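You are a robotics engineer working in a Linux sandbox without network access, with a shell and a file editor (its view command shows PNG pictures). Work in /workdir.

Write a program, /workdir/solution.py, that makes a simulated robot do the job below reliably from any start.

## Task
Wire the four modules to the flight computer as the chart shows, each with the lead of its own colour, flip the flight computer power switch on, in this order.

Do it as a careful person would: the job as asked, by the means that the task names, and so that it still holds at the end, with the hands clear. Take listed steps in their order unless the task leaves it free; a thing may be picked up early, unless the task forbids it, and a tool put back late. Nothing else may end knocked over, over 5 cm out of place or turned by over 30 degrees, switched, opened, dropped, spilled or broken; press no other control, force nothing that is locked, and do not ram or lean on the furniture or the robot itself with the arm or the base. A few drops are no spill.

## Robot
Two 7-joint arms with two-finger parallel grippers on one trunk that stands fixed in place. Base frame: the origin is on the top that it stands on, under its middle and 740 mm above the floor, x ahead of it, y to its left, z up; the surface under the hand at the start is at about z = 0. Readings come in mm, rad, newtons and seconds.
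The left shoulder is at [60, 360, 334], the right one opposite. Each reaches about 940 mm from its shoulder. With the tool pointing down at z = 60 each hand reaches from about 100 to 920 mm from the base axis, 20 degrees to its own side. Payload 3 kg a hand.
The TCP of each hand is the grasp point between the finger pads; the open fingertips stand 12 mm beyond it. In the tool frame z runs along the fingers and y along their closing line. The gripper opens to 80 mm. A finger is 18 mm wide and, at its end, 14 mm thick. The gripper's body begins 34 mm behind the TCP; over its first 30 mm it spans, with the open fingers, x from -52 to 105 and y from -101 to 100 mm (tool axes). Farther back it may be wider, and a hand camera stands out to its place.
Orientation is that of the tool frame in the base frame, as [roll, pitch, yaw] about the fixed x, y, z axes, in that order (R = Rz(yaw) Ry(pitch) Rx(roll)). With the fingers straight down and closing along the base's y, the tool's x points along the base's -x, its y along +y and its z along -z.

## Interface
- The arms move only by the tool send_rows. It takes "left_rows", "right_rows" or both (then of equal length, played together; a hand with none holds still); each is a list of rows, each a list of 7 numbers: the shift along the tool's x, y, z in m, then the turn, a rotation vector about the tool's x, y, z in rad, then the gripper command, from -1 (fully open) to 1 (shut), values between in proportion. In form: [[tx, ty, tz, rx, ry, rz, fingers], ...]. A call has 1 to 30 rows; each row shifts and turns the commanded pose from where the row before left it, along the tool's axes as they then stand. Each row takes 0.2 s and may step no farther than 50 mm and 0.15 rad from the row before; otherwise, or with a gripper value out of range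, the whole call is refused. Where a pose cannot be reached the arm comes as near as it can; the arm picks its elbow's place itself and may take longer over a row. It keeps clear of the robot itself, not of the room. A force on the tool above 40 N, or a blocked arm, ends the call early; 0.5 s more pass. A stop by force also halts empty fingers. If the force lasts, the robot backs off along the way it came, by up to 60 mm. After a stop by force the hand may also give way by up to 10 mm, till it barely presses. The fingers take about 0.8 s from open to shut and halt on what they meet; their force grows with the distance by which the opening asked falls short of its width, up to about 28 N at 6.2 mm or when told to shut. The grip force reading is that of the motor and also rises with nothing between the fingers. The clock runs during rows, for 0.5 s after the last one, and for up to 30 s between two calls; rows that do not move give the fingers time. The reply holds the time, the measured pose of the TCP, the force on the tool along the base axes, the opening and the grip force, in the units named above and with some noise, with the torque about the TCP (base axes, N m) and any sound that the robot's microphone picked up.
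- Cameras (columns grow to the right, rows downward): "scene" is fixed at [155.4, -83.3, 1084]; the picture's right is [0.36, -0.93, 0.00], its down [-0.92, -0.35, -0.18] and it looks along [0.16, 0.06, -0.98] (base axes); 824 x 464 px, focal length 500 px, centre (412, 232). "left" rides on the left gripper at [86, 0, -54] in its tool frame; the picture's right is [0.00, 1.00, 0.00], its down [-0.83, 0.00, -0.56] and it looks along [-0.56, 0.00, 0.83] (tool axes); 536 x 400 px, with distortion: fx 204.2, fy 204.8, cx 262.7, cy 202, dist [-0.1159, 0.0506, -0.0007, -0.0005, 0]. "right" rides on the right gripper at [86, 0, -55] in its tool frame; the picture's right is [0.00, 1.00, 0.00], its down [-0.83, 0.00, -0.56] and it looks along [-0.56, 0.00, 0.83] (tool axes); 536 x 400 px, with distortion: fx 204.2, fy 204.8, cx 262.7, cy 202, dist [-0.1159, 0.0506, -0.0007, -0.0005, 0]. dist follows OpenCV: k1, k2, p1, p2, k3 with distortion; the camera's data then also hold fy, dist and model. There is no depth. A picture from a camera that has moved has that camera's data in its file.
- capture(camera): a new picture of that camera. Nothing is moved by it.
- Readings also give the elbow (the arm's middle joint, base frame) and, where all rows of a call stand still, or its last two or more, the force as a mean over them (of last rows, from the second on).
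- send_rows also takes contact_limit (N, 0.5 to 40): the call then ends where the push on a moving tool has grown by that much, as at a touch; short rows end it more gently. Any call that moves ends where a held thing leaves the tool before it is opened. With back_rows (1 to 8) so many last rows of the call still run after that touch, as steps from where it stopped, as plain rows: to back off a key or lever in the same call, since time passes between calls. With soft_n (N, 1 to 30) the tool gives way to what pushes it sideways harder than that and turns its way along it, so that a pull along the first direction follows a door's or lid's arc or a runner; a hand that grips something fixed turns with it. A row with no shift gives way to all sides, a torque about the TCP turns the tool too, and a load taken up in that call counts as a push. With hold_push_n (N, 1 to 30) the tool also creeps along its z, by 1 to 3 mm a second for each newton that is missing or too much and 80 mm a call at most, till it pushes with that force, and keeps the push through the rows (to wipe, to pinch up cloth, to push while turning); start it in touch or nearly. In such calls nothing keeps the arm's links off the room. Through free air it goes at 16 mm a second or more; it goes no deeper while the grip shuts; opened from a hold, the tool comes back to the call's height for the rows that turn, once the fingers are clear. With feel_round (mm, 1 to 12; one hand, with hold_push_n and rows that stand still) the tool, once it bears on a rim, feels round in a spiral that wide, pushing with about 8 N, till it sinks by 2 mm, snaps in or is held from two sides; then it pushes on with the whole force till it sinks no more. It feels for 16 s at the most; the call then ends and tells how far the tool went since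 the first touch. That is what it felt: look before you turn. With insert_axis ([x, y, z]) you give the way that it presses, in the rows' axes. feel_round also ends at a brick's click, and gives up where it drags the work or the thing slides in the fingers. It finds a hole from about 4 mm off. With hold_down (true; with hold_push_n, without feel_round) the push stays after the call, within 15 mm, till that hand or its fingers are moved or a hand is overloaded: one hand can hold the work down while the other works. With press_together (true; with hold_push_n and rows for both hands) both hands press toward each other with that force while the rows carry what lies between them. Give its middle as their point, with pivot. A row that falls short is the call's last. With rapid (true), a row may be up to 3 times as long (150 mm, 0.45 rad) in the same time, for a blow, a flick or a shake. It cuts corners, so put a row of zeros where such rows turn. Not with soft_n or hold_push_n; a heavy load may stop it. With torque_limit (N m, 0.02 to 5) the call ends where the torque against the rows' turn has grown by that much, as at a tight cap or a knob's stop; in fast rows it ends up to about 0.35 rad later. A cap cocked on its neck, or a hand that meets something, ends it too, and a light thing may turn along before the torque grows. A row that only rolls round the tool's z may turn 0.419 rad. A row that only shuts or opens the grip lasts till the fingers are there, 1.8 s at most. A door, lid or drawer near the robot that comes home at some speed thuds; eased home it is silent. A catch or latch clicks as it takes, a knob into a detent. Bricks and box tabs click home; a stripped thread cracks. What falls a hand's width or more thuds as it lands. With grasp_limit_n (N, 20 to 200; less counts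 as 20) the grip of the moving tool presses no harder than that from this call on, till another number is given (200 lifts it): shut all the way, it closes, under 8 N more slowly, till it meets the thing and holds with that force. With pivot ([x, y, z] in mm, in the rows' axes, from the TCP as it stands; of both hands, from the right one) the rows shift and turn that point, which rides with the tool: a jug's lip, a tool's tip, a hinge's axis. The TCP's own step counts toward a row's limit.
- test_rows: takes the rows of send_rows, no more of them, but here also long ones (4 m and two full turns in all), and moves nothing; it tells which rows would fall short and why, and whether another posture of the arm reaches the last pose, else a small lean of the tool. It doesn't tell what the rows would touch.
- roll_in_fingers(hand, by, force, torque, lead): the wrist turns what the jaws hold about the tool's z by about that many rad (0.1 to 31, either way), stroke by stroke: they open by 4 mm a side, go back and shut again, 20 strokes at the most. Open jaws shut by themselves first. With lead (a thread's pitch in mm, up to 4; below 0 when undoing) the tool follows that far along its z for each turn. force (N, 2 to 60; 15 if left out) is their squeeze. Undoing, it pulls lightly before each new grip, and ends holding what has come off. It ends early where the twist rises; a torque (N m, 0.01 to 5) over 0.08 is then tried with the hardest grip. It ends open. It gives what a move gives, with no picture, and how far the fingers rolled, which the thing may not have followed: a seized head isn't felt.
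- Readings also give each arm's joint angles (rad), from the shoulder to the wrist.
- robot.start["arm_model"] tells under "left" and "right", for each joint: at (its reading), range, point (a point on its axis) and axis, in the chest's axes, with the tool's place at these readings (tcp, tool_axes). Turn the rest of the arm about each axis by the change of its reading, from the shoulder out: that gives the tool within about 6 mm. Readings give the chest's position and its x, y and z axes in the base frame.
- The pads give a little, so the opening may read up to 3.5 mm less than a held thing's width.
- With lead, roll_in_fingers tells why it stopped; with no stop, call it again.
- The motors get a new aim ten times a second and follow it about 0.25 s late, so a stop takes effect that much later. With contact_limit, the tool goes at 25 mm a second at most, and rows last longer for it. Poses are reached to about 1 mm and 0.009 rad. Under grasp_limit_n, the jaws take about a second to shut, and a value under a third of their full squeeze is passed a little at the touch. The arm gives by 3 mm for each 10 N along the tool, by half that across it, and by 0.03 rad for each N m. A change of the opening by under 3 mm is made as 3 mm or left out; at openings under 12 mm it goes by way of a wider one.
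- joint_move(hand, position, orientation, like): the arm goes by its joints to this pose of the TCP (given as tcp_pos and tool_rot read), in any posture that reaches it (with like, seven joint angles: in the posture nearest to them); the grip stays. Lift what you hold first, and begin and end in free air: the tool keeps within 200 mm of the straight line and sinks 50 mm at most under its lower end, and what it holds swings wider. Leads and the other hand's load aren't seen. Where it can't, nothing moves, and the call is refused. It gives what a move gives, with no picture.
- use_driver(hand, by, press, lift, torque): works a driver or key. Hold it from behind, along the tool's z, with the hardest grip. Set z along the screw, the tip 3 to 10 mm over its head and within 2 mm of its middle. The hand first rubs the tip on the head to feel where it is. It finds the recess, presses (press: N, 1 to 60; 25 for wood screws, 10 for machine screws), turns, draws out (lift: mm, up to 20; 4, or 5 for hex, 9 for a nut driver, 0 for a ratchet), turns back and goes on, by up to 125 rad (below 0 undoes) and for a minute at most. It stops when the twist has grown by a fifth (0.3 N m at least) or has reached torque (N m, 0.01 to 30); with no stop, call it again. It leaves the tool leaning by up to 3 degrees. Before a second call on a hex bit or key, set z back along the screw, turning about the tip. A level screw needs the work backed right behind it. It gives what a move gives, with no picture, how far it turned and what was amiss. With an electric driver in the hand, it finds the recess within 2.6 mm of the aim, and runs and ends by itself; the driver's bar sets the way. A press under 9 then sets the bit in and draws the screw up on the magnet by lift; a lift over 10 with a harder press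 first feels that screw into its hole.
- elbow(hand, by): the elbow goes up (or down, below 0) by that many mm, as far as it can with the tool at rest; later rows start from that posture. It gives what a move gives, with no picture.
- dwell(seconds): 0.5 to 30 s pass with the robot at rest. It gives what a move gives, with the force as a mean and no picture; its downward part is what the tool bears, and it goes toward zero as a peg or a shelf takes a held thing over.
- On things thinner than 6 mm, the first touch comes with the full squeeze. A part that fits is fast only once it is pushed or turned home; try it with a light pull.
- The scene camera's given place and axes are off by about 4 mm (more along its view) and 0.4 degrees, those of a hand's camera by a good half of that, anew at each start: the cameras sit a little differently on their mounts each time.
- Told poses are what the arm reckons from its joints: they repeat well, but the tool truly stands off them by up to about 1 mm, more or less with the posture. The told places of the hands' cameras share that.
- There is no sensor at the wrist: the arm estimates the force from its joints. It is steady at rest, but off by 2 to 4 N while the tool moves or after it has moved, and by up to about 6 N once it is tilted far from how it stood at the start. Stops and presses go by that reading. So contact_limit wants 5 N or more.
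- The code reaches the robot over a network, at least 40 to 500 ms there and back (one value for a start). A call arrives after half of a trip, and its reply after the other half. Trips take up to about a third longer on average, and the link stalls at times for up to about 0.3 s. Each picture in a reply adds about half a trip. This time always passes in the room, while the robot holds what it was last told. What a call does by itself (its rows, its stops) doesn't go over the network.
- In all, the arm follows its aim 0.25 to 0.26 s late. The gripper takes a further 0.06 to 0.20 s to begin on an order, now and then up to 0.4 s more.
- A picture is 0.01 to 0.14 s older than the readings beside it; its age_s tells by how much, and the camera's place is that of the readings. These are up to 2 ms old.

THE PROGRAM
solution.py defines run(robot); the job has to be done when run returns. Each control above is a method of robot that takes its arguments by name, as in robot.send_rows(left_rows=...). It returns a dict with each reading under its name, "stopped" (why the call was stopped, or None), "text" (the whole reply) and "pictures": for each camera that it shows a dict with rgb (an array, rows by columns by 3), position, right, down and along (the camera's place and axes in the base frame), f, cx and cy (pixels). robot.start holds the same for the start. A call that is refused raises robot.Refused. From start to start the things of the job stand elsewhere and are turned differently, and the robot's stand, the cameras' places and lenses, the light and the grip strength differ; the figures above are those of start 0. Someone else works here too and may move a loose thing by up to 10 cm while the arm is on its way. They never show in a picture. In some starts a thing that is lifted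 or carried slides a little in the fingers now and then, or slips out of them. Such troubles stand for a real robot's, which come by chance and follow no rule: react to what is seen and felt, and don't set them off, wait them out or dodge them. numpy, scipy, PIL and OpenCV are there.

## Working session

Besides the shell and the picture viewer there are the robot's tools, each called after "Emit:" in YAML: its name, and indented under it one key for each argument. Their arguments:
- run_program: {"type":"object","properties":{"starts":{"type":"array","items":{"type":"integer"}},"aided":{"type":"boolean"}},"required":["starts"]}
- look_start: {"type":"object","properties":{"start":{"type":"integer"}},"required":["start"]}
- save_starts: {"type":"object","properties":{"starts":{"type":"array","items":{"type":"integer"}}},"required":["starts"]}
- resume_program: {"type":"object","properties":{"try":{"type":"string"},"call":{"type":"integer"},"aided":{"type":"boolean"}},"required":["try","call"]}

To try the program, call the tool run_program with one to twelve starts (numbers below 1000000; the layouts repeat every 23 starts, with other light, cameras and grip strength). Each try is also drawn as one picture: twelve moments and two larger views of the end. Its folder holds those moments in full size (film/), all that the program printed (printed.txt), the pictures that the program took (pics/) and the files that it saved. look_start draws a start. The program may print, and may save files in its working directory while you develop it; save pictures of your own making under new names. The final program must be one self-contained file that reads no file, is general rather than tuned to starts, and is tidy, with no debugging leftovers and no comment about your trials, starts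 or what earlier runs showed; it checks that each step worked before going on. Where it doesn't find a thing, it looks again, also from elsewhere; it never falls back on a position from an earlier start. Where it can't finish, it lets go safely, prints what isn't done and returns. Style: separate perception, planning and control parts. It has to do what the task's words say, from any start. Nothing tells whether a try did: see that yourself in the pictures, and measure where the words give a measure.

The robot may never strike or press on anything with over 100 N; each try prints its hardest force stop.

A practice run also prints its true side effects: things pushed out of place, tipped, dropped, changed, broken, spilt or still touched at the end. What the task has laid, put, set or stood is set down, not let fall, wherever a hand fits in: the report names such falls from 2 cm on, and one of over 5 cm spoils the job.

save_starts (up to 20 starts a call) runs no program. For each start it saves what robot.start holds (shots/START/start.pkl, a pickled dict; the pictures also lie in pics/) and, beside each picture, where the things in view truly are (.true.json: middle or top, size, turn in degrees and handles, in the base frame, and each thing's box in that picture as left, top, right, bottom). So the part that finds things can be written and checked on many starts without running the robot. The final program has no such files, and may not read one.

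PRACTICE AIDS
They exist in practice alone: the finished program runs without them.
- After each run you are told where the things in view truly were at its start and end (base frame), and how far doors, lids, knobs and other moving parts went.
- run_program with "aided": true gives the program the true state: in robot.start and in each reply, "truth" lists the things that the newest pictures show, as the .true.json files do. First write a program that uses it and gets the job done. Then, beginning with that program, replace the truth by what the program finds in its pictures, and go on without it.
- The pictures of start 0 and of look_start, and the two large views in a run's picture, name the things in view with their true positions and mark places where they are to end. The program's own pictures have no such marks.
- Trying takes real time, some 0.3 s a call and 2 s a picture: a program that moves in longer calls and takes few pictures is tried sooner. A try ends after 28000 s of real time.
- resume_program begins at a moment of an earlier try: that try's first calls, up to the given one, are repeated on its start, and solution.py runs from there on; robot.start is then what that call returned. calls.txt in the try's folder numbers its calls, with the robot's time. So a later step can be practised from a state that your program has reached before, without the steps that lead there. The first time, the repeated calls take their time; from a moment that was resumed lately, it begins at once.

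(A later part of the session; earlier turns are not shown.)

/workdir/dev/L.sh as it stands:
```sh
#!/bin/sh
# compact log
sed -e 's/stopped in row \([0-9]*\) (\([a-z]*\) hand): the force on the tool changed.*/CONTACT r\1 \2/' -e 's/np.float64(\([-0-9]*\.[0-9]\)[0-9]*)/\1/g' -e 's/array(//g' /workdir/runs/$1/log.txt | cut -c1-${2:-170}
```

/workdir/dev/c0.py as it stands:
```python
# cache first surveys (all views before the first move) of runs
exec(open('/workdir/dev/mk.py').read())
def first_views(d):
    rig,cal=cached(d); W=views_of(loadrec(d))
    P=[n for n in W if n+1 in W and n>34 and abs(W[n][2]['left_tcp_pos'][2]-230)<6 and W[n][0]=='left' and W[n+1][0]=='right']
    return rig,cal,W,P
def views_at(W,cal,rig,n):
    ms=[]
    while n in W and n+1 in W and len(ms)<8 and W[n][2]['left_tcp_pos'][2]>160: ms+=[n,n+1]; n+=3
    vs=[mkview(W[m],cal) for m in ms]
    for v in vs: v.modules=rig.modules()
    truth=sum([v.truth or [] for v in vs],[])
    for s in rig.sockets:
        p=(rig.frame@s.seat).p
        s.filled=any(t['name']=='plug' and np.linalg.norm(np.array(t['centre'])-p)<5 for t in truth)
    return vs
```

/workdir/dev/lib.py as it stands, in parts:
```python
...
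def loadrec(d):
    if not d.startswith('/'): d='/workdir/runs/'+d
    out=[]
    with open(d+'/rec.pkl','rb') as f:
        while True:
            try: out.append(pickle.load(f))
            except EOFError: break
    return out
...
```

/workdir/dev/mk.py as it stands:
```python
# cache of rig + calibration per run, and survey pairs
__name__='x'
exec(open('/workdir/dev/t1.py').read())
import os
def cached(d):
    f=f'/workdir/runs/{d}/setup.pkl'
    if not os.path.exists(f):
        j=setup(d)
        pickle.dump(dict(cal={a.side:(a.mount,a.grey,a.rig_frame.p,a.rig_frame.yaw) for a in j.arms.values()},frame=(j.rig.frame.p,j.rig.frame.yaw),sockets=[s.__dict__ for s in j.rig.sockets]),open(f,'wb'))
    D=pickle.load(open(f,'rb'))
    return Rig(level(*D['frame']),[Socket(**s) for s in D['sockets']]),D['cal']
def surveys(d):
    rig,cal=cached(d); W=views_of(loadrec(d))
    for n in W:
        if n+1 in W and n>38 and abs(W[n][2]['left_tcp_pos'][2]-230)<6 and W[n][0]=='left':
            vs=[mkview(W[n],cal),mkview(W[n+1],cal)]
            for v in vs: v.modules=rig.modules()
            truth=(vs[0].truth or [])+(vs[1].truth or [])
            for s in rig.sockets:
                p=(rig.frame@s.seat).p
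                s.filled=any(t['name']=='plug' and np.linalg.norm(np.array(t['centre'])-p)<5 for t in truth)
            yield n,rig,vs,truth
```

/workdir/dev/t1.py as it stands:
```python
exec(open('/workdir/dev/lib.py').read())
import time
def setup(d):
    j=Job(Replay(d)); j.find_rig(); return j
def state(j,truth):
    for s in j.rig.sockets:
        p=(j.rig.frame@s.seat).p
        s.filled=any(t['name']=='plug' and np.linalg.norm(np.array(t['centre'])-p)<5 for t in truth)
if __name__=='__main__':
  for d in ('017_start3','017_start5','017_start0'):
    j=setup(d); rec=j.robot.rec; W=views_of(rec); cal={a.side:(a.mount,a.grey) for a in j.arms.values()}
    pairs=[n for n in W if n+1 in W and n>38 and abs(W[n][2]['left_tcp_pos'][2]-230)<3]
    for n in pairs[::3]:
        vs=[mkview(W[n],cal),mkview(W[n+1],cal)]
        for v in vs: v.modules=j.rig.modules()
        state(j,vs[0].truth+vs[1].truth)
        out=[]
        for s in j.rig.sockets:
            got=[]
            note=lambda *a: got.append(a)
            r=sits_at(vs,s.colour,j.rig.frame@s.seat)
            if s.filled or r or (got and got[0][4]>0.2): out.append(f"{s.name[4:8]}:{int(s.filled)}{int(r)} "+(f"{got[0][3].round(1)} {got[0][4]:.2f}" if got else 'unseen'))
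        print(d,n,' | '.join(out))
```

```bash
cd /workdir && dev/L.sh 022_start45 200 | sed -n '/^#44[0-9]/,$p' | grep -v "^#[0-9]* *\. capture" | cut -c1-190 | head -60; python3 dev/t2.py 022_start45:270,330,360,420,495,520 2>&1 | cut -c1-160
```

```text
#442 lead green (430, np.True_, [None, ([373.0, 19.0], -2, 0.98, False)])
#444 MOVE green left 0 [373.  19.] -2 port F 24.3 0.0
#448 pick [373.44  18.99   6.07] [ 0.17  1.55 -0.34] 0.9 False
#453 held [0.47 0.   0.1 ] [-0.05 -0.06  0.09] 1.0 6.0
#458   . send_rows 812.7 heard: snap
#458 push True [ 0.9  0.3 -1.5]
#468 sits red [440. 410.  23.] [ 0.3  -0.44  0.09] 1.0
#470 sits yellow [440. 290.  23.] [-0.34 -0.26  0.09] 0.58
#472 sits yellow [440. 180.  23.] [0.87 0.56 0.18] 0.59
#474 sits blue [440. 116.  23.] [ 0.32 -1.73  0.2 ] 0.8
#476 sits red [440.  52.  23.] [0.94 0.58 0.17] 0.63
#478 sits green [440.  20.  23.] [1.04 0.61 0.13] 0.76
#481 sits blue [ 441. -211.   24.] [-1.12  2.9   0.05] 0.86
#483 sits blue [ 441. -211.   24.] [-1.17  2.86  0.03] 1.0
#485 sits green [441. -90.  24.] [ 0.68 -0.34  0.05] 0.88
#489 lead blue (445, np.True_, [None, ([444.0, -211.0], -99, 0.88, False)])
#492 MOVE blue right 207 [ 390. -198.] -15 drag [ 340. -165.]
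#499 pinch 13.9
#501   . send_rows 871.7 heard: pop CONTACT r3 right
#510 sits red [440. 410.  23.] [ 0.98 -0.39 -0.02] 1.0
#510 sits yellow [440. 290.  23.] [-0.33 -0.73  0.04] 0.65
#510 sits green [440. -90.  23.] [ 0.81 -0.37  0.03] 0.89
#510 sits red [440.  52.  23.] [1.52 1.25 0.25] 1.0
#510 sits yellow [440. 180.  23.] [ 1.95  0.89 -0.  ] 0.63
#510 sits green [440.  20.  23.] [0.74 0.96 0.19] 0.83
#510 sits blue [440. 116.  23.] [ 0.72 -1.49  0.32] 0.78
#513 lead blue (425, np.True_, [None, ([431.0, -206.0], -35, 1.0, False)])
#516 MOVE blue right 213 [ 376. -163.] -21 drag [ 313. -114.]
#523 pinch 13.8
#534 sits red [440. 410.  23.] [ 0.81 -0.49 -0.03] 1.0
#534 sits yellow [440. 290.  23.] [-0.6  -0.15  0.03] 0.52
#534 sits green [440. -90.  23.] [ 0.96 -0.63  0.02] 0.79
#534 sits red [440.  52.  23.] [1.31 1.03 0.23] 1.0
#534 sits yellow [440. 180.  23.] [1.52 0.49 0.04] 0.64
#534 sits green [440.  20.  23.] [0.85 1.23 0.22] 0.85
#534 sits blue [440. 116.  23.] [-0.03 -1.71  0.37] 0.71
#537 lead blue (425, np.True_, [None, ([384.0, -111.0], -10, 1.0, False)])
#539 MOVE blue right 0 [ 384. -111.] -10 the blue module 8.0 0
#543 pick [ 385.35 -110.83    6.76] [  0.31   2.45 -10.42] 0.99 False
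#549 held [-0.58  0.   -0.44] [-0.01  0.14  0.02] 0.7 19.2
#554   . send_rows 951.8 heard: snap CONTACT r12 right
#554 push True [-0.5  0.7 -0.1]
#564 sits red [440. 410.  23.] [ 0.36 -0.25  0.08] 1.0
#566 sits yellow [440. 290.  23.] [-0.18 -0.39  0.08] 0.46
#568 sits yellow [440. 180.  23.] [0.33 0.58 0.18] 0.65
#570 sits blue [440. 116.  23.] [ 0.39 -1.51  0.2 ] 0.76
#572 sits red [440.  52.  23.] [0.81 0.53 0.17] 0.63
#574 sits green [440.  20.  23.] [0.67 0.46 0.08] 0.7
#577 sits blue [ 441. -211.   24.] [0.05 0.35 0.08] 0.88
#579 sits green [441. -90.  24.] [-0.43 -0.51  0.05] 0.96
#586 switch [ 41.44 -69.64  74.14]
#589   . send_rows 1001.2 heard: click
#589 pushed [ 42.78 -69.31  81.33] True
#596 switch [ 59.04 -70.11  73.31]
#597 END 1623
022_start45 263 1.0s 28 {'b': 287, 'y': 594, 'g': 96} b 0L [271, 3]/50 port C 8/0 | b 4L [271, 3]/50 port C 8/0.14 | b 6R [271, 3]/50 port C 8/0 | b 8L [271, 3]
022_start45 325 1.4s 52 {'y': 75, 'g': 96} y 63L [258, -65]/7 the yellow module 8/0.28 | y 63R [258, -65]/7 the yellow module 8/0.28 | y 139L [258, -65]/7 [386.
022_start45 355 0.9s 28 {'y': 140, 'g': 96} y 0L [252, -58]/-90 port A 8/0 | y 4L [252, -58]/-90 port A 8/0.14 | y 8L [252, -58]/-90 port A 8/0.28 | y 11R [252,
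022_start45 412 0.7s 22 {'g': 245} g 192R [246, 273]/83 [372.0, 20.0] 8/0.28 | g 195R [246, 273]/83 [372.0, 20.0] 8/0 | g 215R [246, 273]/83 [372.0, 20.0] 8/-0.
022_start45 464 0.0s 0 {} 
022_start45 509 0.6s 16 {'b': 177} b 213R [376, -163]/-19 drag [312.0, -114.0] | b 218R [365, -153]/-22 drag [289.0, -128.0] | b 219L [376, -163]/-19 drag [312.
```

View /workdir/v/a.png

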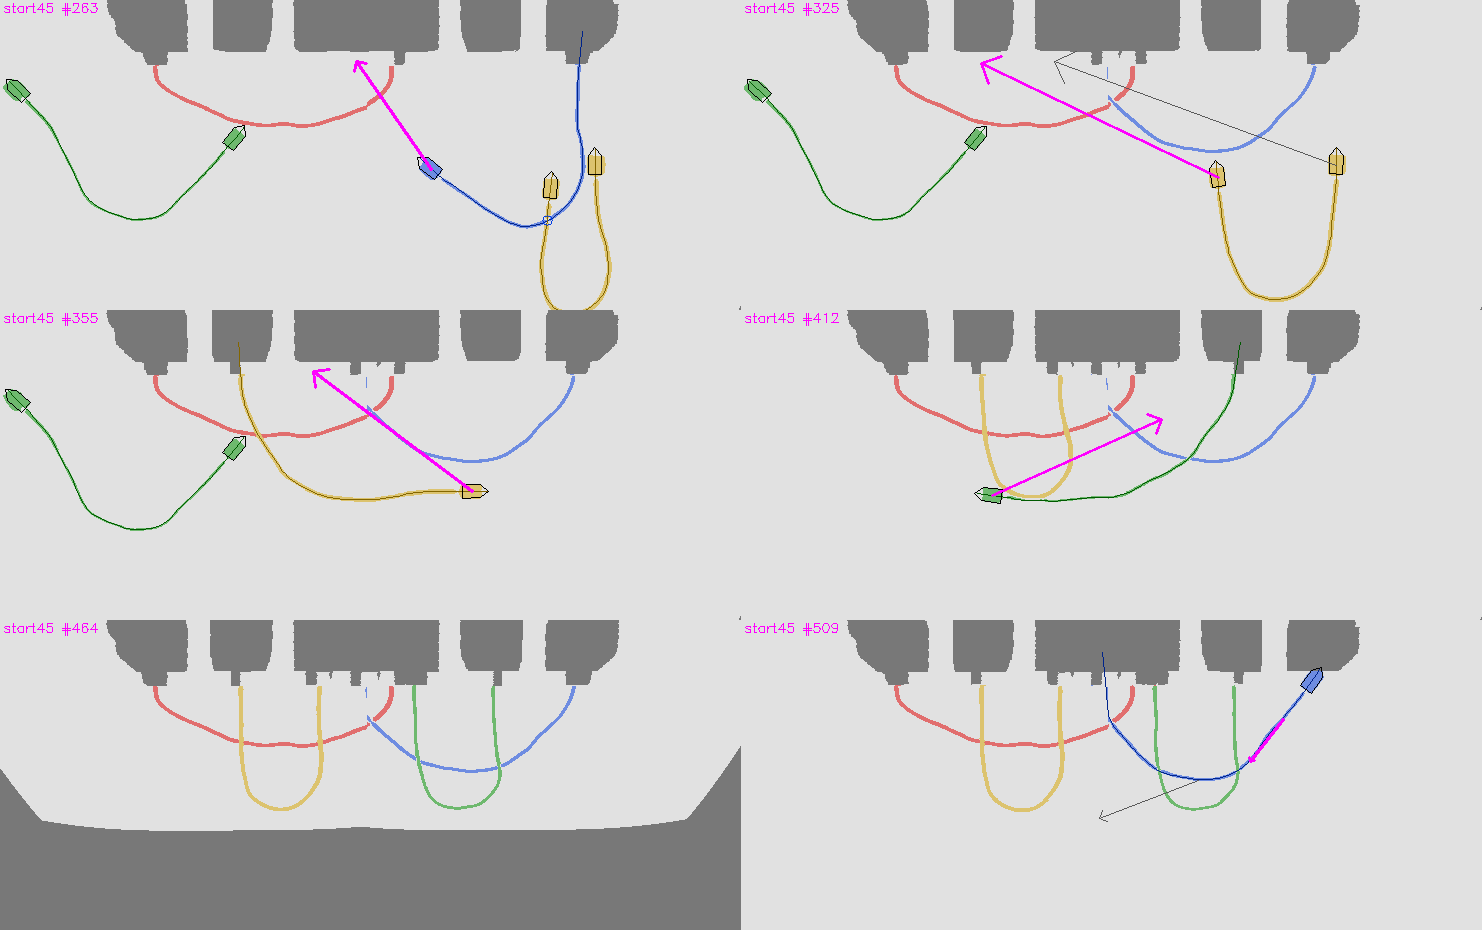

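```bash
cd /workdir && cat > dev/s1.py <<'E'
exec(open('/workdir/dev/mk.py').read())
for d in [x.split('/')[-1] for g in sys.argv[1:] for x in sorted(glob.glob('/workdir/runs/'+g))]:
    try: rig,cal=cached(d)
    except BaseException: continue
    rec=loadrec(d); last={}; out=[]
    moves=[(int(l.split()[0][1:]),' '.join(l.split()[2:4])+(' D' if 'drag' in l else ' '+l.split(']')[1].split(maxsplit=1)[1][:10])) for l in open(f'/workdir/runs/{d}/log.txt') if ' MOVE ' in l]
    for n,(name,kw,r) in enumerate(rec):
        for t in r.get('truth') or []:
            if t['name']!='plug' or name!='capture': continue
            for s in rig.sockets:
                if np.linalg.norm(np.array(t['centre'])-(rig.frame@s.seat).p)<6:
                    y=(t['yaw']+180)%180-90
                    if abs(y-last.get(s.name,0))>=3: out.append(f"{s.name[4:10]} {last.get(s.name,'new')}>{y:.0f} #{n} after {[m for k,m in moves if k<n][-1]}")
                    last[s.name]=round(y)
    print(d[2:],'; '.join(out))
E
python3 dev/s1.py '022*' '021*'
```

```text
2_start30  E 0>-3 #355 after green right D
2_start31 red mo 0>8 #294 after blue right D
2_start32 
2_start33 
2_start34 
2_start37 
2_start38 
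2_start40 
2_start42 
2_start43 
2_start44 red mo 1>5 #320 after green right D;  E 0>-8 #320 after green right D
2_start45  C 0>6 #325 after yellow right D; blue m 0>-10 #325 after yellow right D; blue m -9>0 #560 after blue right the blue m
1_start10 
1_start14 
1_start15 
1_start16 
1_start19 
1_start20 
1_start21 
1_start22  C 1>12 #399 after yellow right D
1_start4 
1_start6  E 1>-2 #227 after red left the red mo
1_start7 
```

```bash
cd /workdir && grep -h MOVE runs/022_start44/log.txt | sed -n 12p; grep -h MOVE runs/022_start45/log.txt | sed -n 12p;  grep -h MOVE runs/022_start31/log.txt | sed -n 10p; dev/L.sh 022_start44 260 | grep -E "^#(239|312) "; dev/L.sh 022_start34 260 | grep -E "^#(203) "; python3 dev/c2.py 022_start44:305,325 022_start45:308,325 022_start31:280,296
```

```text
#304 MOVE green right 223 [302.  -7.] 0 drag [143. -16.]
#307 MOVE yellow right 193 [277. -82.] 9 drag [219. -68.]
#275 MOVE blue right 216 [321. -44.] 51 drag [ 326. -124.]
#239   . send_rows 448.7 right hand out of reach, approached as far as the arm can: row 1 (row 1: joint 4 at its end (1 is at the shoulder); short by 21.0 mm and 0.0 rad)
#312   . send_rows 597.8 right hand out of reach, approached as far as the arm can: row 13 (row 13: the arm would meet the robot's body; short by 12.0 mm and 0.0 rad)
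#203   . send_rows 334.9 right hand out of reach, approached as far as the arm can: row 1 (row 1: joint 4 at its end (1 is at the shoulder); short by 36.0 mm and 0.087 rad)
#203 SETBACK the right arm was stopped on its way
```

View /workdir/v/a.png

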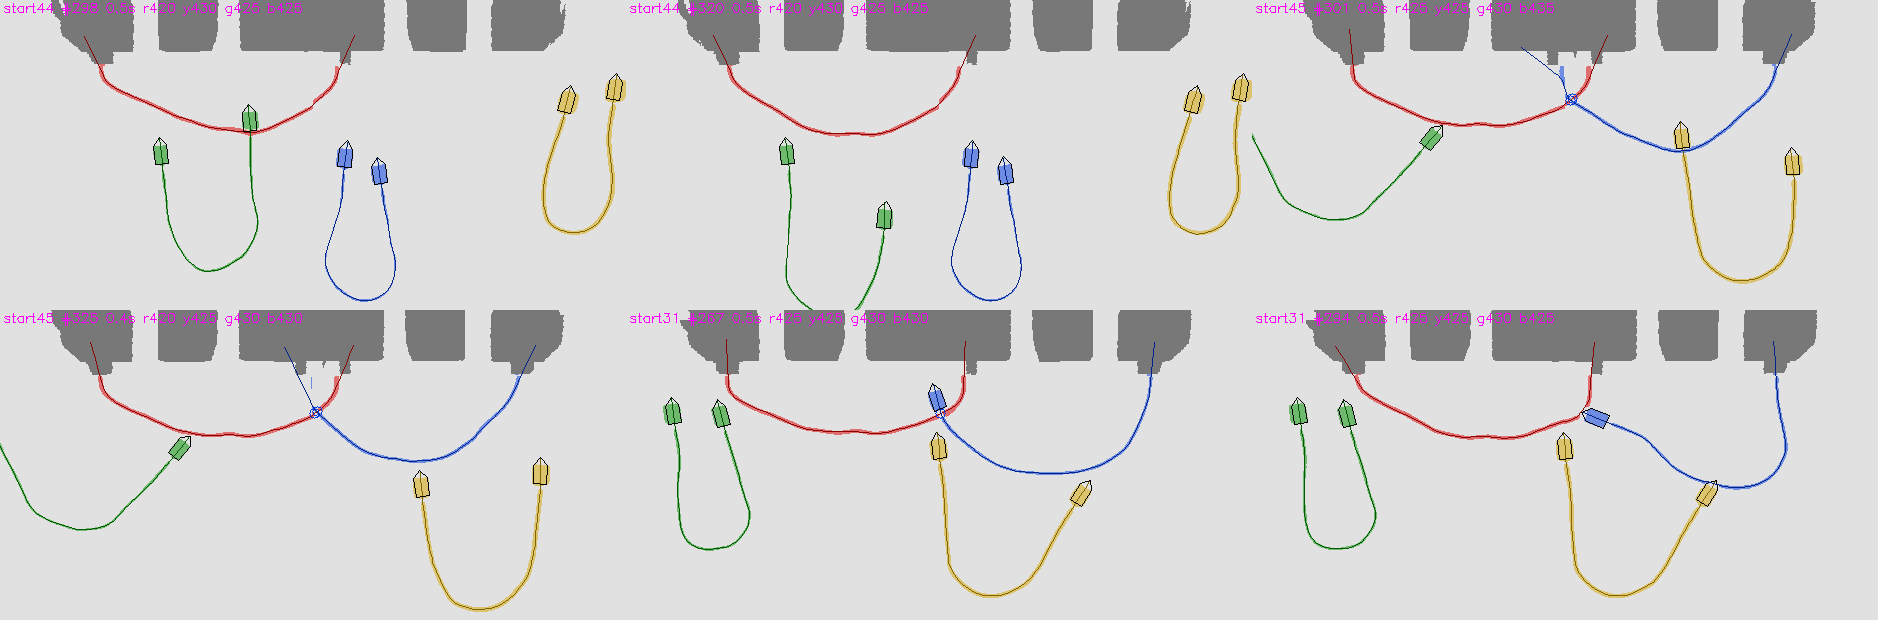

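```bash
cd /workdir && python3 - <<'E'
import glob,re,numpy as np
np.set_printoptions(precision=2,suppress=True,linewidth=170)
R=[]
for f in sorted(glob.glob('/workdir/runs/02[12]*/log.txt')):
    L=open(f).read().splitlines(); k=[i for i,l in enumerate(L) if ' switch ' in l]
    if not k: continue
    S=[l for l in L[:k[0]] if ' sits ' in l][-8:]
    for l in S:
        v=[float(x) for x in re.findall(r'-?\d+\.?\d*',l.split('] [')[1])]; R.append(v)
        if abs(v[1])>0.9 or v[0]<-0.8 or v[3]<0.4: print(f.split('/')[-2],l)
R=np.array(R); print(len(R)); print(np.percentile(R,[0,2,10,50,90,98,100],axis=0).T)
E
```

```text
021_start10 #483 sits yellow [440.  81.  24.] [ 1.12 -1.24  0.2 ] 0.61
021_start15 #631 sits yellow [440.  81.  25.] [ 0.89 -1.15  0.21] 0.7
021_start16 #494 sits green [441. -80.  24.] [1.04 1.15 0.18] 0.65
021_start20 #837 sits yellow [440. 130.  24.] [ 1.04 -0.91  0.19] 0.63
021_start20 #841 sits red [441.   2.  24.] [0.64 1.03 0.18] 0.65
021_start22 #634 sits blue [441. 116.  24.] [-1.13 -2.24  0.16] 0.73
021_start22 #636 sits blue [441. 116.  24.] [-0.71 -2.35  0.26] 0.71
021_start4 #416 sits yellow [440. 181.  24.] [ 1.01 -1.19  0.19] 0.61
021_start7 #664 sits yellow [440. 130.  24.] [ 1.14 -1.06  0.21] 0.65
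022_start31 #580 sits red [441. 310.  24.] [-1.03 -2.06  0.07] 0.96
022_start31 #584 sits yellow [441.  80.  24.] [ 0.6  -0.99  0.21] 0.7
022_start34 #613 sits yellow [440.  80.  24.] [ 0.85 -1.01  0.21] 0.65
022_start37 #537 sits yellow [440.  80.  24.] [ 1.22 -1.09  0.21] 0.65
022_start38 #486 sits yellow [441.  81.  24.] [ 0.92 -0.97  0.19] 0.63
022_start38 #491 sits blue [ 442. -311.   24.] [-1.31  0.24  0.06] 0.81
022_start42 #588 sits yellow [441.  30.  23.] [ 1.23 -1.93  0.14] 0.61
022_start43 #517 sits yellow [441. 130.  24.] [ 0.85 -1.05  0.21] 0.67
022_start43 #521 sits red [441.   2.  24.] [0.6  1.25 0.16] 0.63
022_start44 #563 sits red [440. 210.  23.] [ 0.43 -0.94  0.11] 0.88
022_start44 #578 sits yellow [440. -19.  24.] [ 1.09 -1.04  0.21] 0.7
022_start45 #570 sits blue [440. 116.  23.] [ 0.39 -1.51  0.2 ] 0.76
160
[[-1.31 -0.75 -0.18  0.72  1.27  1.58  1.75]
 [-2.35 -1.85 -0.91  0.03  0.53  0.83  1.25]
 [ 0.04  0.05  0.07  0.1   0.19  0.21  0.26]
 [ 0.46  0.48  0.56  0.74  1.    1.    1.  ]]
```

```bash
cd /workdir && ls && wc -l src/*.py && cat build.sh && cat src/a_geometry.py
```

```text
build.sh
dev
pics
runs
shots
solution.py
src
src_v1
src_v2
src_v3
src_v4
src_v5
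start0
v
  122 src/a_geometry.py
  209 src/b_perception.py
  302 src/c_perception.py
  521 src/d_planning.py
  474 src/e_control.py
   38 src/x_debug.py
 1666 total
#!/bin/sh
cd /workdir; cat src/[a-x]_*.py > solution.py; python3 -c "import solution"
"""Wire the four modules to the flight computer as the chart shows, then switch it on.

Lengths are in mm and angles in rad.  Everything is found with the two hand cameras.
The file has four parts: geometry, perception, planning and control; run() is at its end.
"""
import itertools
from contextlib import suppress
from dataclasses import dataclass, replace
from functools import lru_cache

import cv2
import numpy as np
from scipy.ndimage import distance_transform_edt, find_objects, label, map_coordinates
from scipy.optimize import least_squares
from scipy.spatial import ConvexHull, KDTree
from scipy.spatial.distance import cdist
from scipy.spatial.transform import Rotation

# =============================================================================================
# Geometry: frames, and the dimensions of the hand and of the parts
# =============================================================================================


class Frame:
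    """A rigid pose.  Calling it maps points from its own axes to those of its parent."""

    def __init__(self, p=(0, 0, 0), R=np.eye(3)):
        self.p, self.R = np.array(p, float), np.array(R, float)

    def __call__(self, points):
        return np.asarray(points, float) @ self.R.T + self.p

    def __matmul__(self, other):
        return Frame(self(other.p), self.R @ other.R)

    @property
    def inv(self):
        return Frame(-self.R.T @ self.p, self.R.T)

    @property
    def yaw(self):
        return np.arctan2(-self.R[0, 1], self.R[1, 1])

    def nudged(self, twist):
        """This pose shifted by twist[:3] and turned by twist[3:], both in its own axes."""
        return self @ Frame(twist[:3], Rotation.from_rotvec(twist[3:]).as_matrix())

    def shifted(self, by):
        """This pose shifted along its parent's axes."""
        return Frame(self.p + by, self.R)

    def at_height(self, z):
        return Frame((*self.p[:2], z), self.R)


def level(p, yaw=0.0):
    """An upright frame at p whose x axis has the given heading."""
    return Frame(p, Rotation.from_euler('z', yaw).as_matrix())


def hand(p, yaw=0.0, lean=0.0):
    """A tool pose with the fingers down, the camera behind and the fingertips leaning ahead."""
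    return Frame(p, Rotation.from_euler('ZY', (yaw, -lean)).as_matrix() @ np.diag([-1.0, 1.0, -1.0]))


def box(x, y, z):
    """The corners of a box, from its ranges along the axes."""
    return np.array(list(itertools.product(x, y, z)), float)


def wrap(angle):
    return (angle + np.pi) % (2 * np.pi) - np.pi


# The left arm; the right one is its mirror image.
SHOULDER = np.array([60.0, 360.0, 334.0])
WRIST_BEHIND, WRIST_INWARD = 207.0, 88.0    # from the TCP along the tool, and from there toward the shoulder
EASY_REACH = (255.0, 640.0)                 # from the shoulder to the wrist
BASE_ROOM = 245.0                           # from the other arm's base to the TCP

# The hand, in the tool frame.
FULL_OPENING = 80.0
FINGERTIP = 12.0                    # how far the fingertips stand beyond the TCP
FINGER_HALF_WIDTH = 9.0
FINGER_THICKNESS = 14.0
PALM = box((-31, 31), (-101, 101), (-100, -34))
HAND_FITTINGS = [box((-52, -31), (-35, 35), (-100, -40)), box((31, 105), (-22, 22), (-100, -46))]


def finger_parts(opening):
    """The corners of the convex pieces that make up both fingers."""
    w = opening / 2
    tip = box((-9, 9), (w, w + FINGER_THICKNESS), (-6, FINGERTIP))
    link = np.r_[box((-9, 9), (w + 4, w + 16), (-5,)), box((-12, 12), (w + 17, w + 37), (-25, -36))]
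    return [part * (1, sign, 1) for part in (tip, link) for sign in (1, -1)]


# A plug, in a frame at the middle of its body with x toward its nose.
PLUG_HALF = np.array([14.0, 10.0, 7.0])
PLUG_CHAMFER = 1.5
PLUG_BODY = np.concatenate([box(*np.outer(PLUG_HALF - PLUG_CHAMFER * (1 - axis), (-1, 1))) for axis in np.eye(3)])
NOSE_TIP = 23.0
BOOT_END = -24.0
PLUG_BOOT = np.r_[box((-14,), (-4, 4), (-4, 4)), box((BOOT_END,), (-3, 3), (-3, 3))]
CABLE_RADIUS = 2.0
CABLE_LENGTH = 425.0                # from boot to boot

# The rig, in a frame on the table under the middle of the computer's front, with x into it.
PORTS = 'ABCDEF'
PORT_Y = np.linspace(80.0, -80.0, len(PORTS))
SOCKET_Z = 24.0
COMPUTER = box((0, 78), (-101, 101), (0, 51))
COMPUTER_TOP = [box((29, 78), (-23, 90), (50, 60)), box((33, 67), (-78, -62), (50, 84))]    # fins, switch
SWITCH_PIVOT_X = 50.0
FRONT_LABEL_Z, FRONT_LABEL_SIZE = 41.0, (13.0, 13.0)
TOP_LABEL_X, TOP_LABEL_Z, TOP_LABEL_SIZE = 9.5, 50.3, (14.0, 14.0)
MODULE_LABEL_Z, MODULE_LABEL_SIZE = 39.0, (44.0, 9.0)
MODULE = box((0, 58), (-35, 35), (0, 48))
MODULE_TOP = {'red': box((5, 54), (-25, 25), (48, 81)),          # lidar
              'yellow': box((39, 53), (-27, -13), (48, 128)),    # antenna
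              'green': box((27, 49), (-32, 32), (48, 63)),       # camera
              'blue': box((3, 55), (-27, 27), (48, 63))}         # receiver
```

```bash
cd /workdir && cat src/b_perception.py
```

```text
# =============================================================================================
# Perception
# =============================================================================================

# Each colour's hue and its tolerance in degrees, and its least saturation; the table counts as grey.
COLOURS = {'red': (2, 20, 0.25), 'yellow': (42, 20, 0.27), 'green': (135, 38, 0.19), 'blue': (224, 25, 0.30)}
LEVEL_AXES = np.array([[0, -1.0, 0], [-1.0, 0, 0]])      # right and down on a level face
FRONT_AXES = np.array([[0, -1.0, 0], [0, 0, -1.0]])      # right and down on a front face


def sample(image, uv):
    """The image's values at pixel positions of any shape, 0 outside of it."""
    return map_coordinates(image.astype(np.result_type(image, np.float32), copy=False), [uv[..., 1], uv[..., 0]], order=1)


class View:
    """One picture of a hand camera, with the geometry to look up points of the room in it."""

    def __init__(self, picture, tool, opening):
        self.rgb = np.asarray(picture['rgb'])[..., :3].astype(np.float32)
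        self.told = Frame(picture['position'], np.transpose([picture[k] for k in ('right', 'down', 'along')]))
        self.focal = np.array([picture['f'], picture.get('fy', picture['f'])])
        self.centre = np.array([picture['cx'], picture['cy']])
        self.distortion = np.array(picture.get('dist', np.zeros(5)), float)
        self.tool, self.opening = tool, opening
        self.modules = {}           # the solid of each colour against which a plug's edge is lost
        self.adjust(np.zeros(6), np.full(3, 170.0))

    def adjust(self, mount, grey):
        """Take in the camera's error on its mount and the colour that the table has in it."""
        self.pose = self.told.nudged(mount)
        self.image = self.rgb / grey.astype(np.float32)
        self.white = self.image.min(2)
        self.tones = self.image @ np.exp(2j * np.pi * np.arange(3) / 3)     # each colour as a point of a plane
        self.hsv = cv2.cvtColor(cv2.GaussianBlur(self.image, (0, 0), 0.6), cv2.COLOR_RGB2HSV)
        self.tints = {}
        palm = np.linspace(PALM[5], PALM[7], 15)
        self.blocked = self.cover([self.tool(part) for part in finger_parts(self.opening)])
        edge = self.project(self.tool(palm))
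        self.blocked |= np.arange(len(self.rgb))[:, None] > np.interp(np.arange(self.rgb.shape[1]), *edge.T) - 4
        return self

    def project(self, points, pose=None):
        q = (pose or self.pose).inv(points)
        depth = np.maximum(q[..., 2], 1e-3)
        x, y = np.clip(q[..., 0] / depth, -2.5, 2.5), np.clip(q[..., 1] / depth, -2.5, 2.5)
        k1, k2, p1, p2, k3 = self.distortion
        r2 = x * x + y * y
        gain = 1 + r2 * (k1 + r2 * (k2 + r2 * k3))
        xy = np.stack([x * gain + 2 * p1 * x * y + p2 * (r2 + 2 * x * x),
                       y * gain + p1 * (r2 + 2 * y * y) + 2 * p2 * x * y], -1)
        return xy * self.focal + self.centre

    def cover(self, solids, margin=1):
        """The pixels that these convex solids cover."""
        mask = np.zeros(self.rgb.shape[:2], np.uint8)
        for corners in solids:
            points = np.concatenate([corners] + [(corners[:, None] * t + corners * (1 - t)).reshape(-1, 3)
                                                 for t in (0.25, 0.5)])
            cv2.fillConvexPoly(mask, cv2.convexHull(np.round(self.project(points)).astype(np.int32)), 1)
        return cv2.dilate(mask, np.ones((2 * margin + 1,) * 2, np.uint8)) > 0

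    def sees(self, points):
        """Which of the points lie in the picture and are not behind the hand."""
        return sample(~self.blocked, self.project(points)) > 0.99

    def margin(self, uv):
        """How far these pixel positions lie inside the picture."""
        return np.minimum(uv, np.array(self.rgb.shape[1::-1]) - uv).min(-1)

    def tint(self, colour):
        """How strongly each pixel has this colour; 1 is the threshold."""
        if colour not in self.tints:
            hue, tolerance, least = COLOURS[colour]
            off = np.abs((self.hsv[..., 0] - hue + 180) % 360 - 180)
            value = self.hsv[..., 2]
            fit = np.clip((tolerance - off) / 8 + 0.5, 0, 1)
            self.tints[colour] = fit * self.hsv[..., 1] * value / (value + 0.1) / least
        return self.tints[colour]

    def patch(self, image, middle, axes, size, scale):
        """The image on a rectangle in the room, at scale pixels a millimetre."""
        i, j = (np.arange(-round(s * scale / 2), round(s * scale / 2) + 1) / scale for s in size)
        uv = self.project(middle + i[None, :, None] * axes[0] + j[:, None, None] * axes[1]).astype(np.float32)
        return cv2.remap(image.astype(np.float32, copy=False), uv[..., 0], uv[..., 1], cv2.INTER_LINEAR)


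def table_grey(view):
    """The colour of the bare table in this picture."""
    below = np.r_[view.pose.p[:2], 0]
    pixels = view.patch(view.rgb, below, LEVEL_AXES, (500, 200), 0.25).reshape(-1, 3)
    return np.median(pixels[pixels.min(1) > 30], axis=0)


# --------------------------------------------------------------------------------- the rig

def label_template(size, scale, offsets=(0.0,), border=2.0, ink=0.55):
    """Light labels with some print, at these offsets in a row on a darker ground."""
    half = np.array([max(offsets) + size[0] / 2, size[1] / 2]) + border
    i, j = (np.arange(-round(h * scale), round(h * scale) + 1) / scale for h in half)
    across = size[0] / 2 - np.abs(i[:, None] - np.array(offsets)).min(1)
    inside = np.minimum(across[None, :], size[1] / 2 - np.abs(j)[:, None])
    template = np.clip(inside * scale + 0.5, 0, 1) - ink * np.clip((inside - 2.0) * scale + 0.5, 0, 1)
    return cv2.GaussianBlur(template.astype(np.float32), (0, 0), max(0.4 * scale, 0.8))


def match(view, image, middle, axes, template, scale, reach):
    """Where on a plane the template fits best, within reach of middle; and how well."""
    size = (np.array(template.shape[::-1]) - 1) / scale + 2 * np.array(reach)
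    patch, template = view.patch(image, middle, axes, size, scale), template - template.mean()
    mean, square = (cv2.matchTemplate(p, np.ones_like(template), cv2.TM_CCORR) / template.size
                    for p in (patch, patch * patch))
    contrast = np.sqrt(np.maximum(square - mean * mean, 0) + 0.03 ** 2)
    scores = cv2.matchTemplate(patch, template, cv2.TM_CCORR) / (template.size * template.std() * contrast)
    j, i = np.unravel_index(scores.argmax(), scores.shape)
    if not (0 < i < scores.shape[1] - 1 and 0 < j < scores.shape[0] - 1):
        return middle, 0.0
    peak = [n + 0.5 * (a - c) / min(a - 2 * b + c, -1e-9)
            for n, (a, b, c) in ((i, scores[j, i - 1:i + 2]), (j, scores[j - 1:j + 2, i]))]
    return middle + (np.array(peak) - (np.array(scores.shape[::-1]) - 1) / 2) / scale @ axes, scores[j, i]


def find_label_row(view, near, reach, yaws, lift=0.0):
    """The computer's frame from the row of port letters on its top, and the match's score.

    lift is how much higher the row seems to be, through the camera's error."""
    template = label_template(TOP_LABEL_SIZE, 1.0, PORT_Y, border=8.0)[8:-8]
    found = []
    for yaw in yaws:
        axes = LEVEL_AXES @ level((0, 0, 0), yaw).R.T
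        place, score = match(view, view.white, np.r_[near[:2], TOP_LABEL_Z + lift], axes, template, 1.0, reach)
        found.append((level((*place[:2], 0), yaw) @ Frame((-TOP_LABEL_X, 0, 0)), score))
    return max(found, key=lambda f: f[1])


def find_computer(views):
    """The computer's frame, roughly, or None."""
    found = [find_label_row(v, v.tool.p, (400, 250), np.radians(np.arange(-30, 31, 3)), lift)
             for v in views for lift in (-6, 0, 6)]
    frame, score = max(found, key=lambda f: f[1])
    return frame if score > 0.62 else None


def find_label(view, middle, axes, size, reach, colour=None):
    """The true middle of the label that is expected here, on black or on a colour; or None."""
    corners = middle + box((-0.5, 0.5), (-0.5, 0.5), (0,))[:, :2] * size @ axes
    ray = middle - view.pose.p
    if not view.sees(corners).all() or abs(np.cross(*axes) @ ray) < 0.35 * np.linalg.norm(ray):
        return None
    image, ink = (-np.minimum(view.tint(colour) / 3, 1), 0.0) if colour else (view.white, 0.55)
    place, score = match(view, image, middle, axes, label_template(size, 4.0, ink=ink), 4.0, reach)
    return place if score > 0.6 else None


def calibrate(views, frame, grey):
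    """A camera's error on its mount and the computer's frame, from the port labels; or None."""
    labels = [((0, y, FRONT_LABEL_Z), FRONT_AXES, FRONT_LABEL_SIZE) for y in PORT_Y]
    labels += [((TOP_LABEL_X, y, TOP_LABEL_Z), LEVEL_AXES, TOP_LABEL_SIZE) for y in PORT_Y]
    spread = np.r_[3.0, 3.0, 5.0, [0.006] * 3, 50.0, 50.0, 0.6, 0.1]

    def placed(x):
        return level(frame.p * (1, 1, 0) + x[6:9], frame.yaw + x[9])

    def misses(x):
        pixels = [v.project(placed(x)(point), v.told.nudged(x[:6])) - uv for v, point, uv in seen]
        return np.r_[np.ravel(pixels), 0.2 * x / spread]

    def find_row(view, x):
        return find_label_row(view.adjust(x[:6], grey), placed(x)((TOP_LABEL_X, 0, 0)), (22, 22), [placed(x).yaw])

    x = max(np.outer(np.arange(-15, 16, 2.5), np.eye(10)[2]), key=lambda x: sum(find_row(view, x)[1] for view in views))
    for first in (True, False, False):
        seen = []
        for view in views:
            view.adjust(x[:6], grey)
            guess = find_row(view, x)[0] if first else placed(x)
            for point, axes, size in labels[len(PORT_Y) * first:]:
                place = find_label(view, guess(point), axes @ guess.R.T, size, (4, 4))
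                if place is not None:
                    seen.append((view, point, view.project(place)))
        if len({id(view) for view, _, _ in seen}) < 3:
            return None
        fit = least_squares(misses, x, loss='soft_l1', f_scale=0.3, x_scale=spread)
        x = fit.x
    note('calib', len(seen), np.median(np.abs(fit.fun[:-10])))
    return (x[:6], placed(x)) if np.median(np.abs(fit.fun[:-10])) < 0.4 else None


def find_modules(views, frame):
    """The place of each module along the front line, by the colour and label of its front."""
    axes = FRONT_AXES @ frame.R.T
    reach, found = 500, {}
    for colour in COLOURS:
        best = 0.0
        for view in views:
            front = view.patch(view.tint(colour) > 1, frame((0, 0, 16)), axes, (2 * reach, 24), 1.0).mean(0)
            filled = np.convolve(front, np.ones(61) / 61, 'same')
            y = reach - np.mean(np.flatnonzero(filled > 0.95 * filled.max())) if filled.max() > 0.6 else 0
            if abs(y) < COMPUTER[:, 1].max():
                continue
            middle = frame((0, y, MODULE_LABEL_Z))
            place = find_label(view, middle, axes, MODULE_LABEL_SIZE, (25, 7), colour)
            weight = 1 / np.linalg.norm(middle - view.pose.p)
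            if place is not None and weight > best:
                best, found[colour] = weight, frame.inv(place)[1]
                note('module', colour, frame.inv(place))
    return found
```

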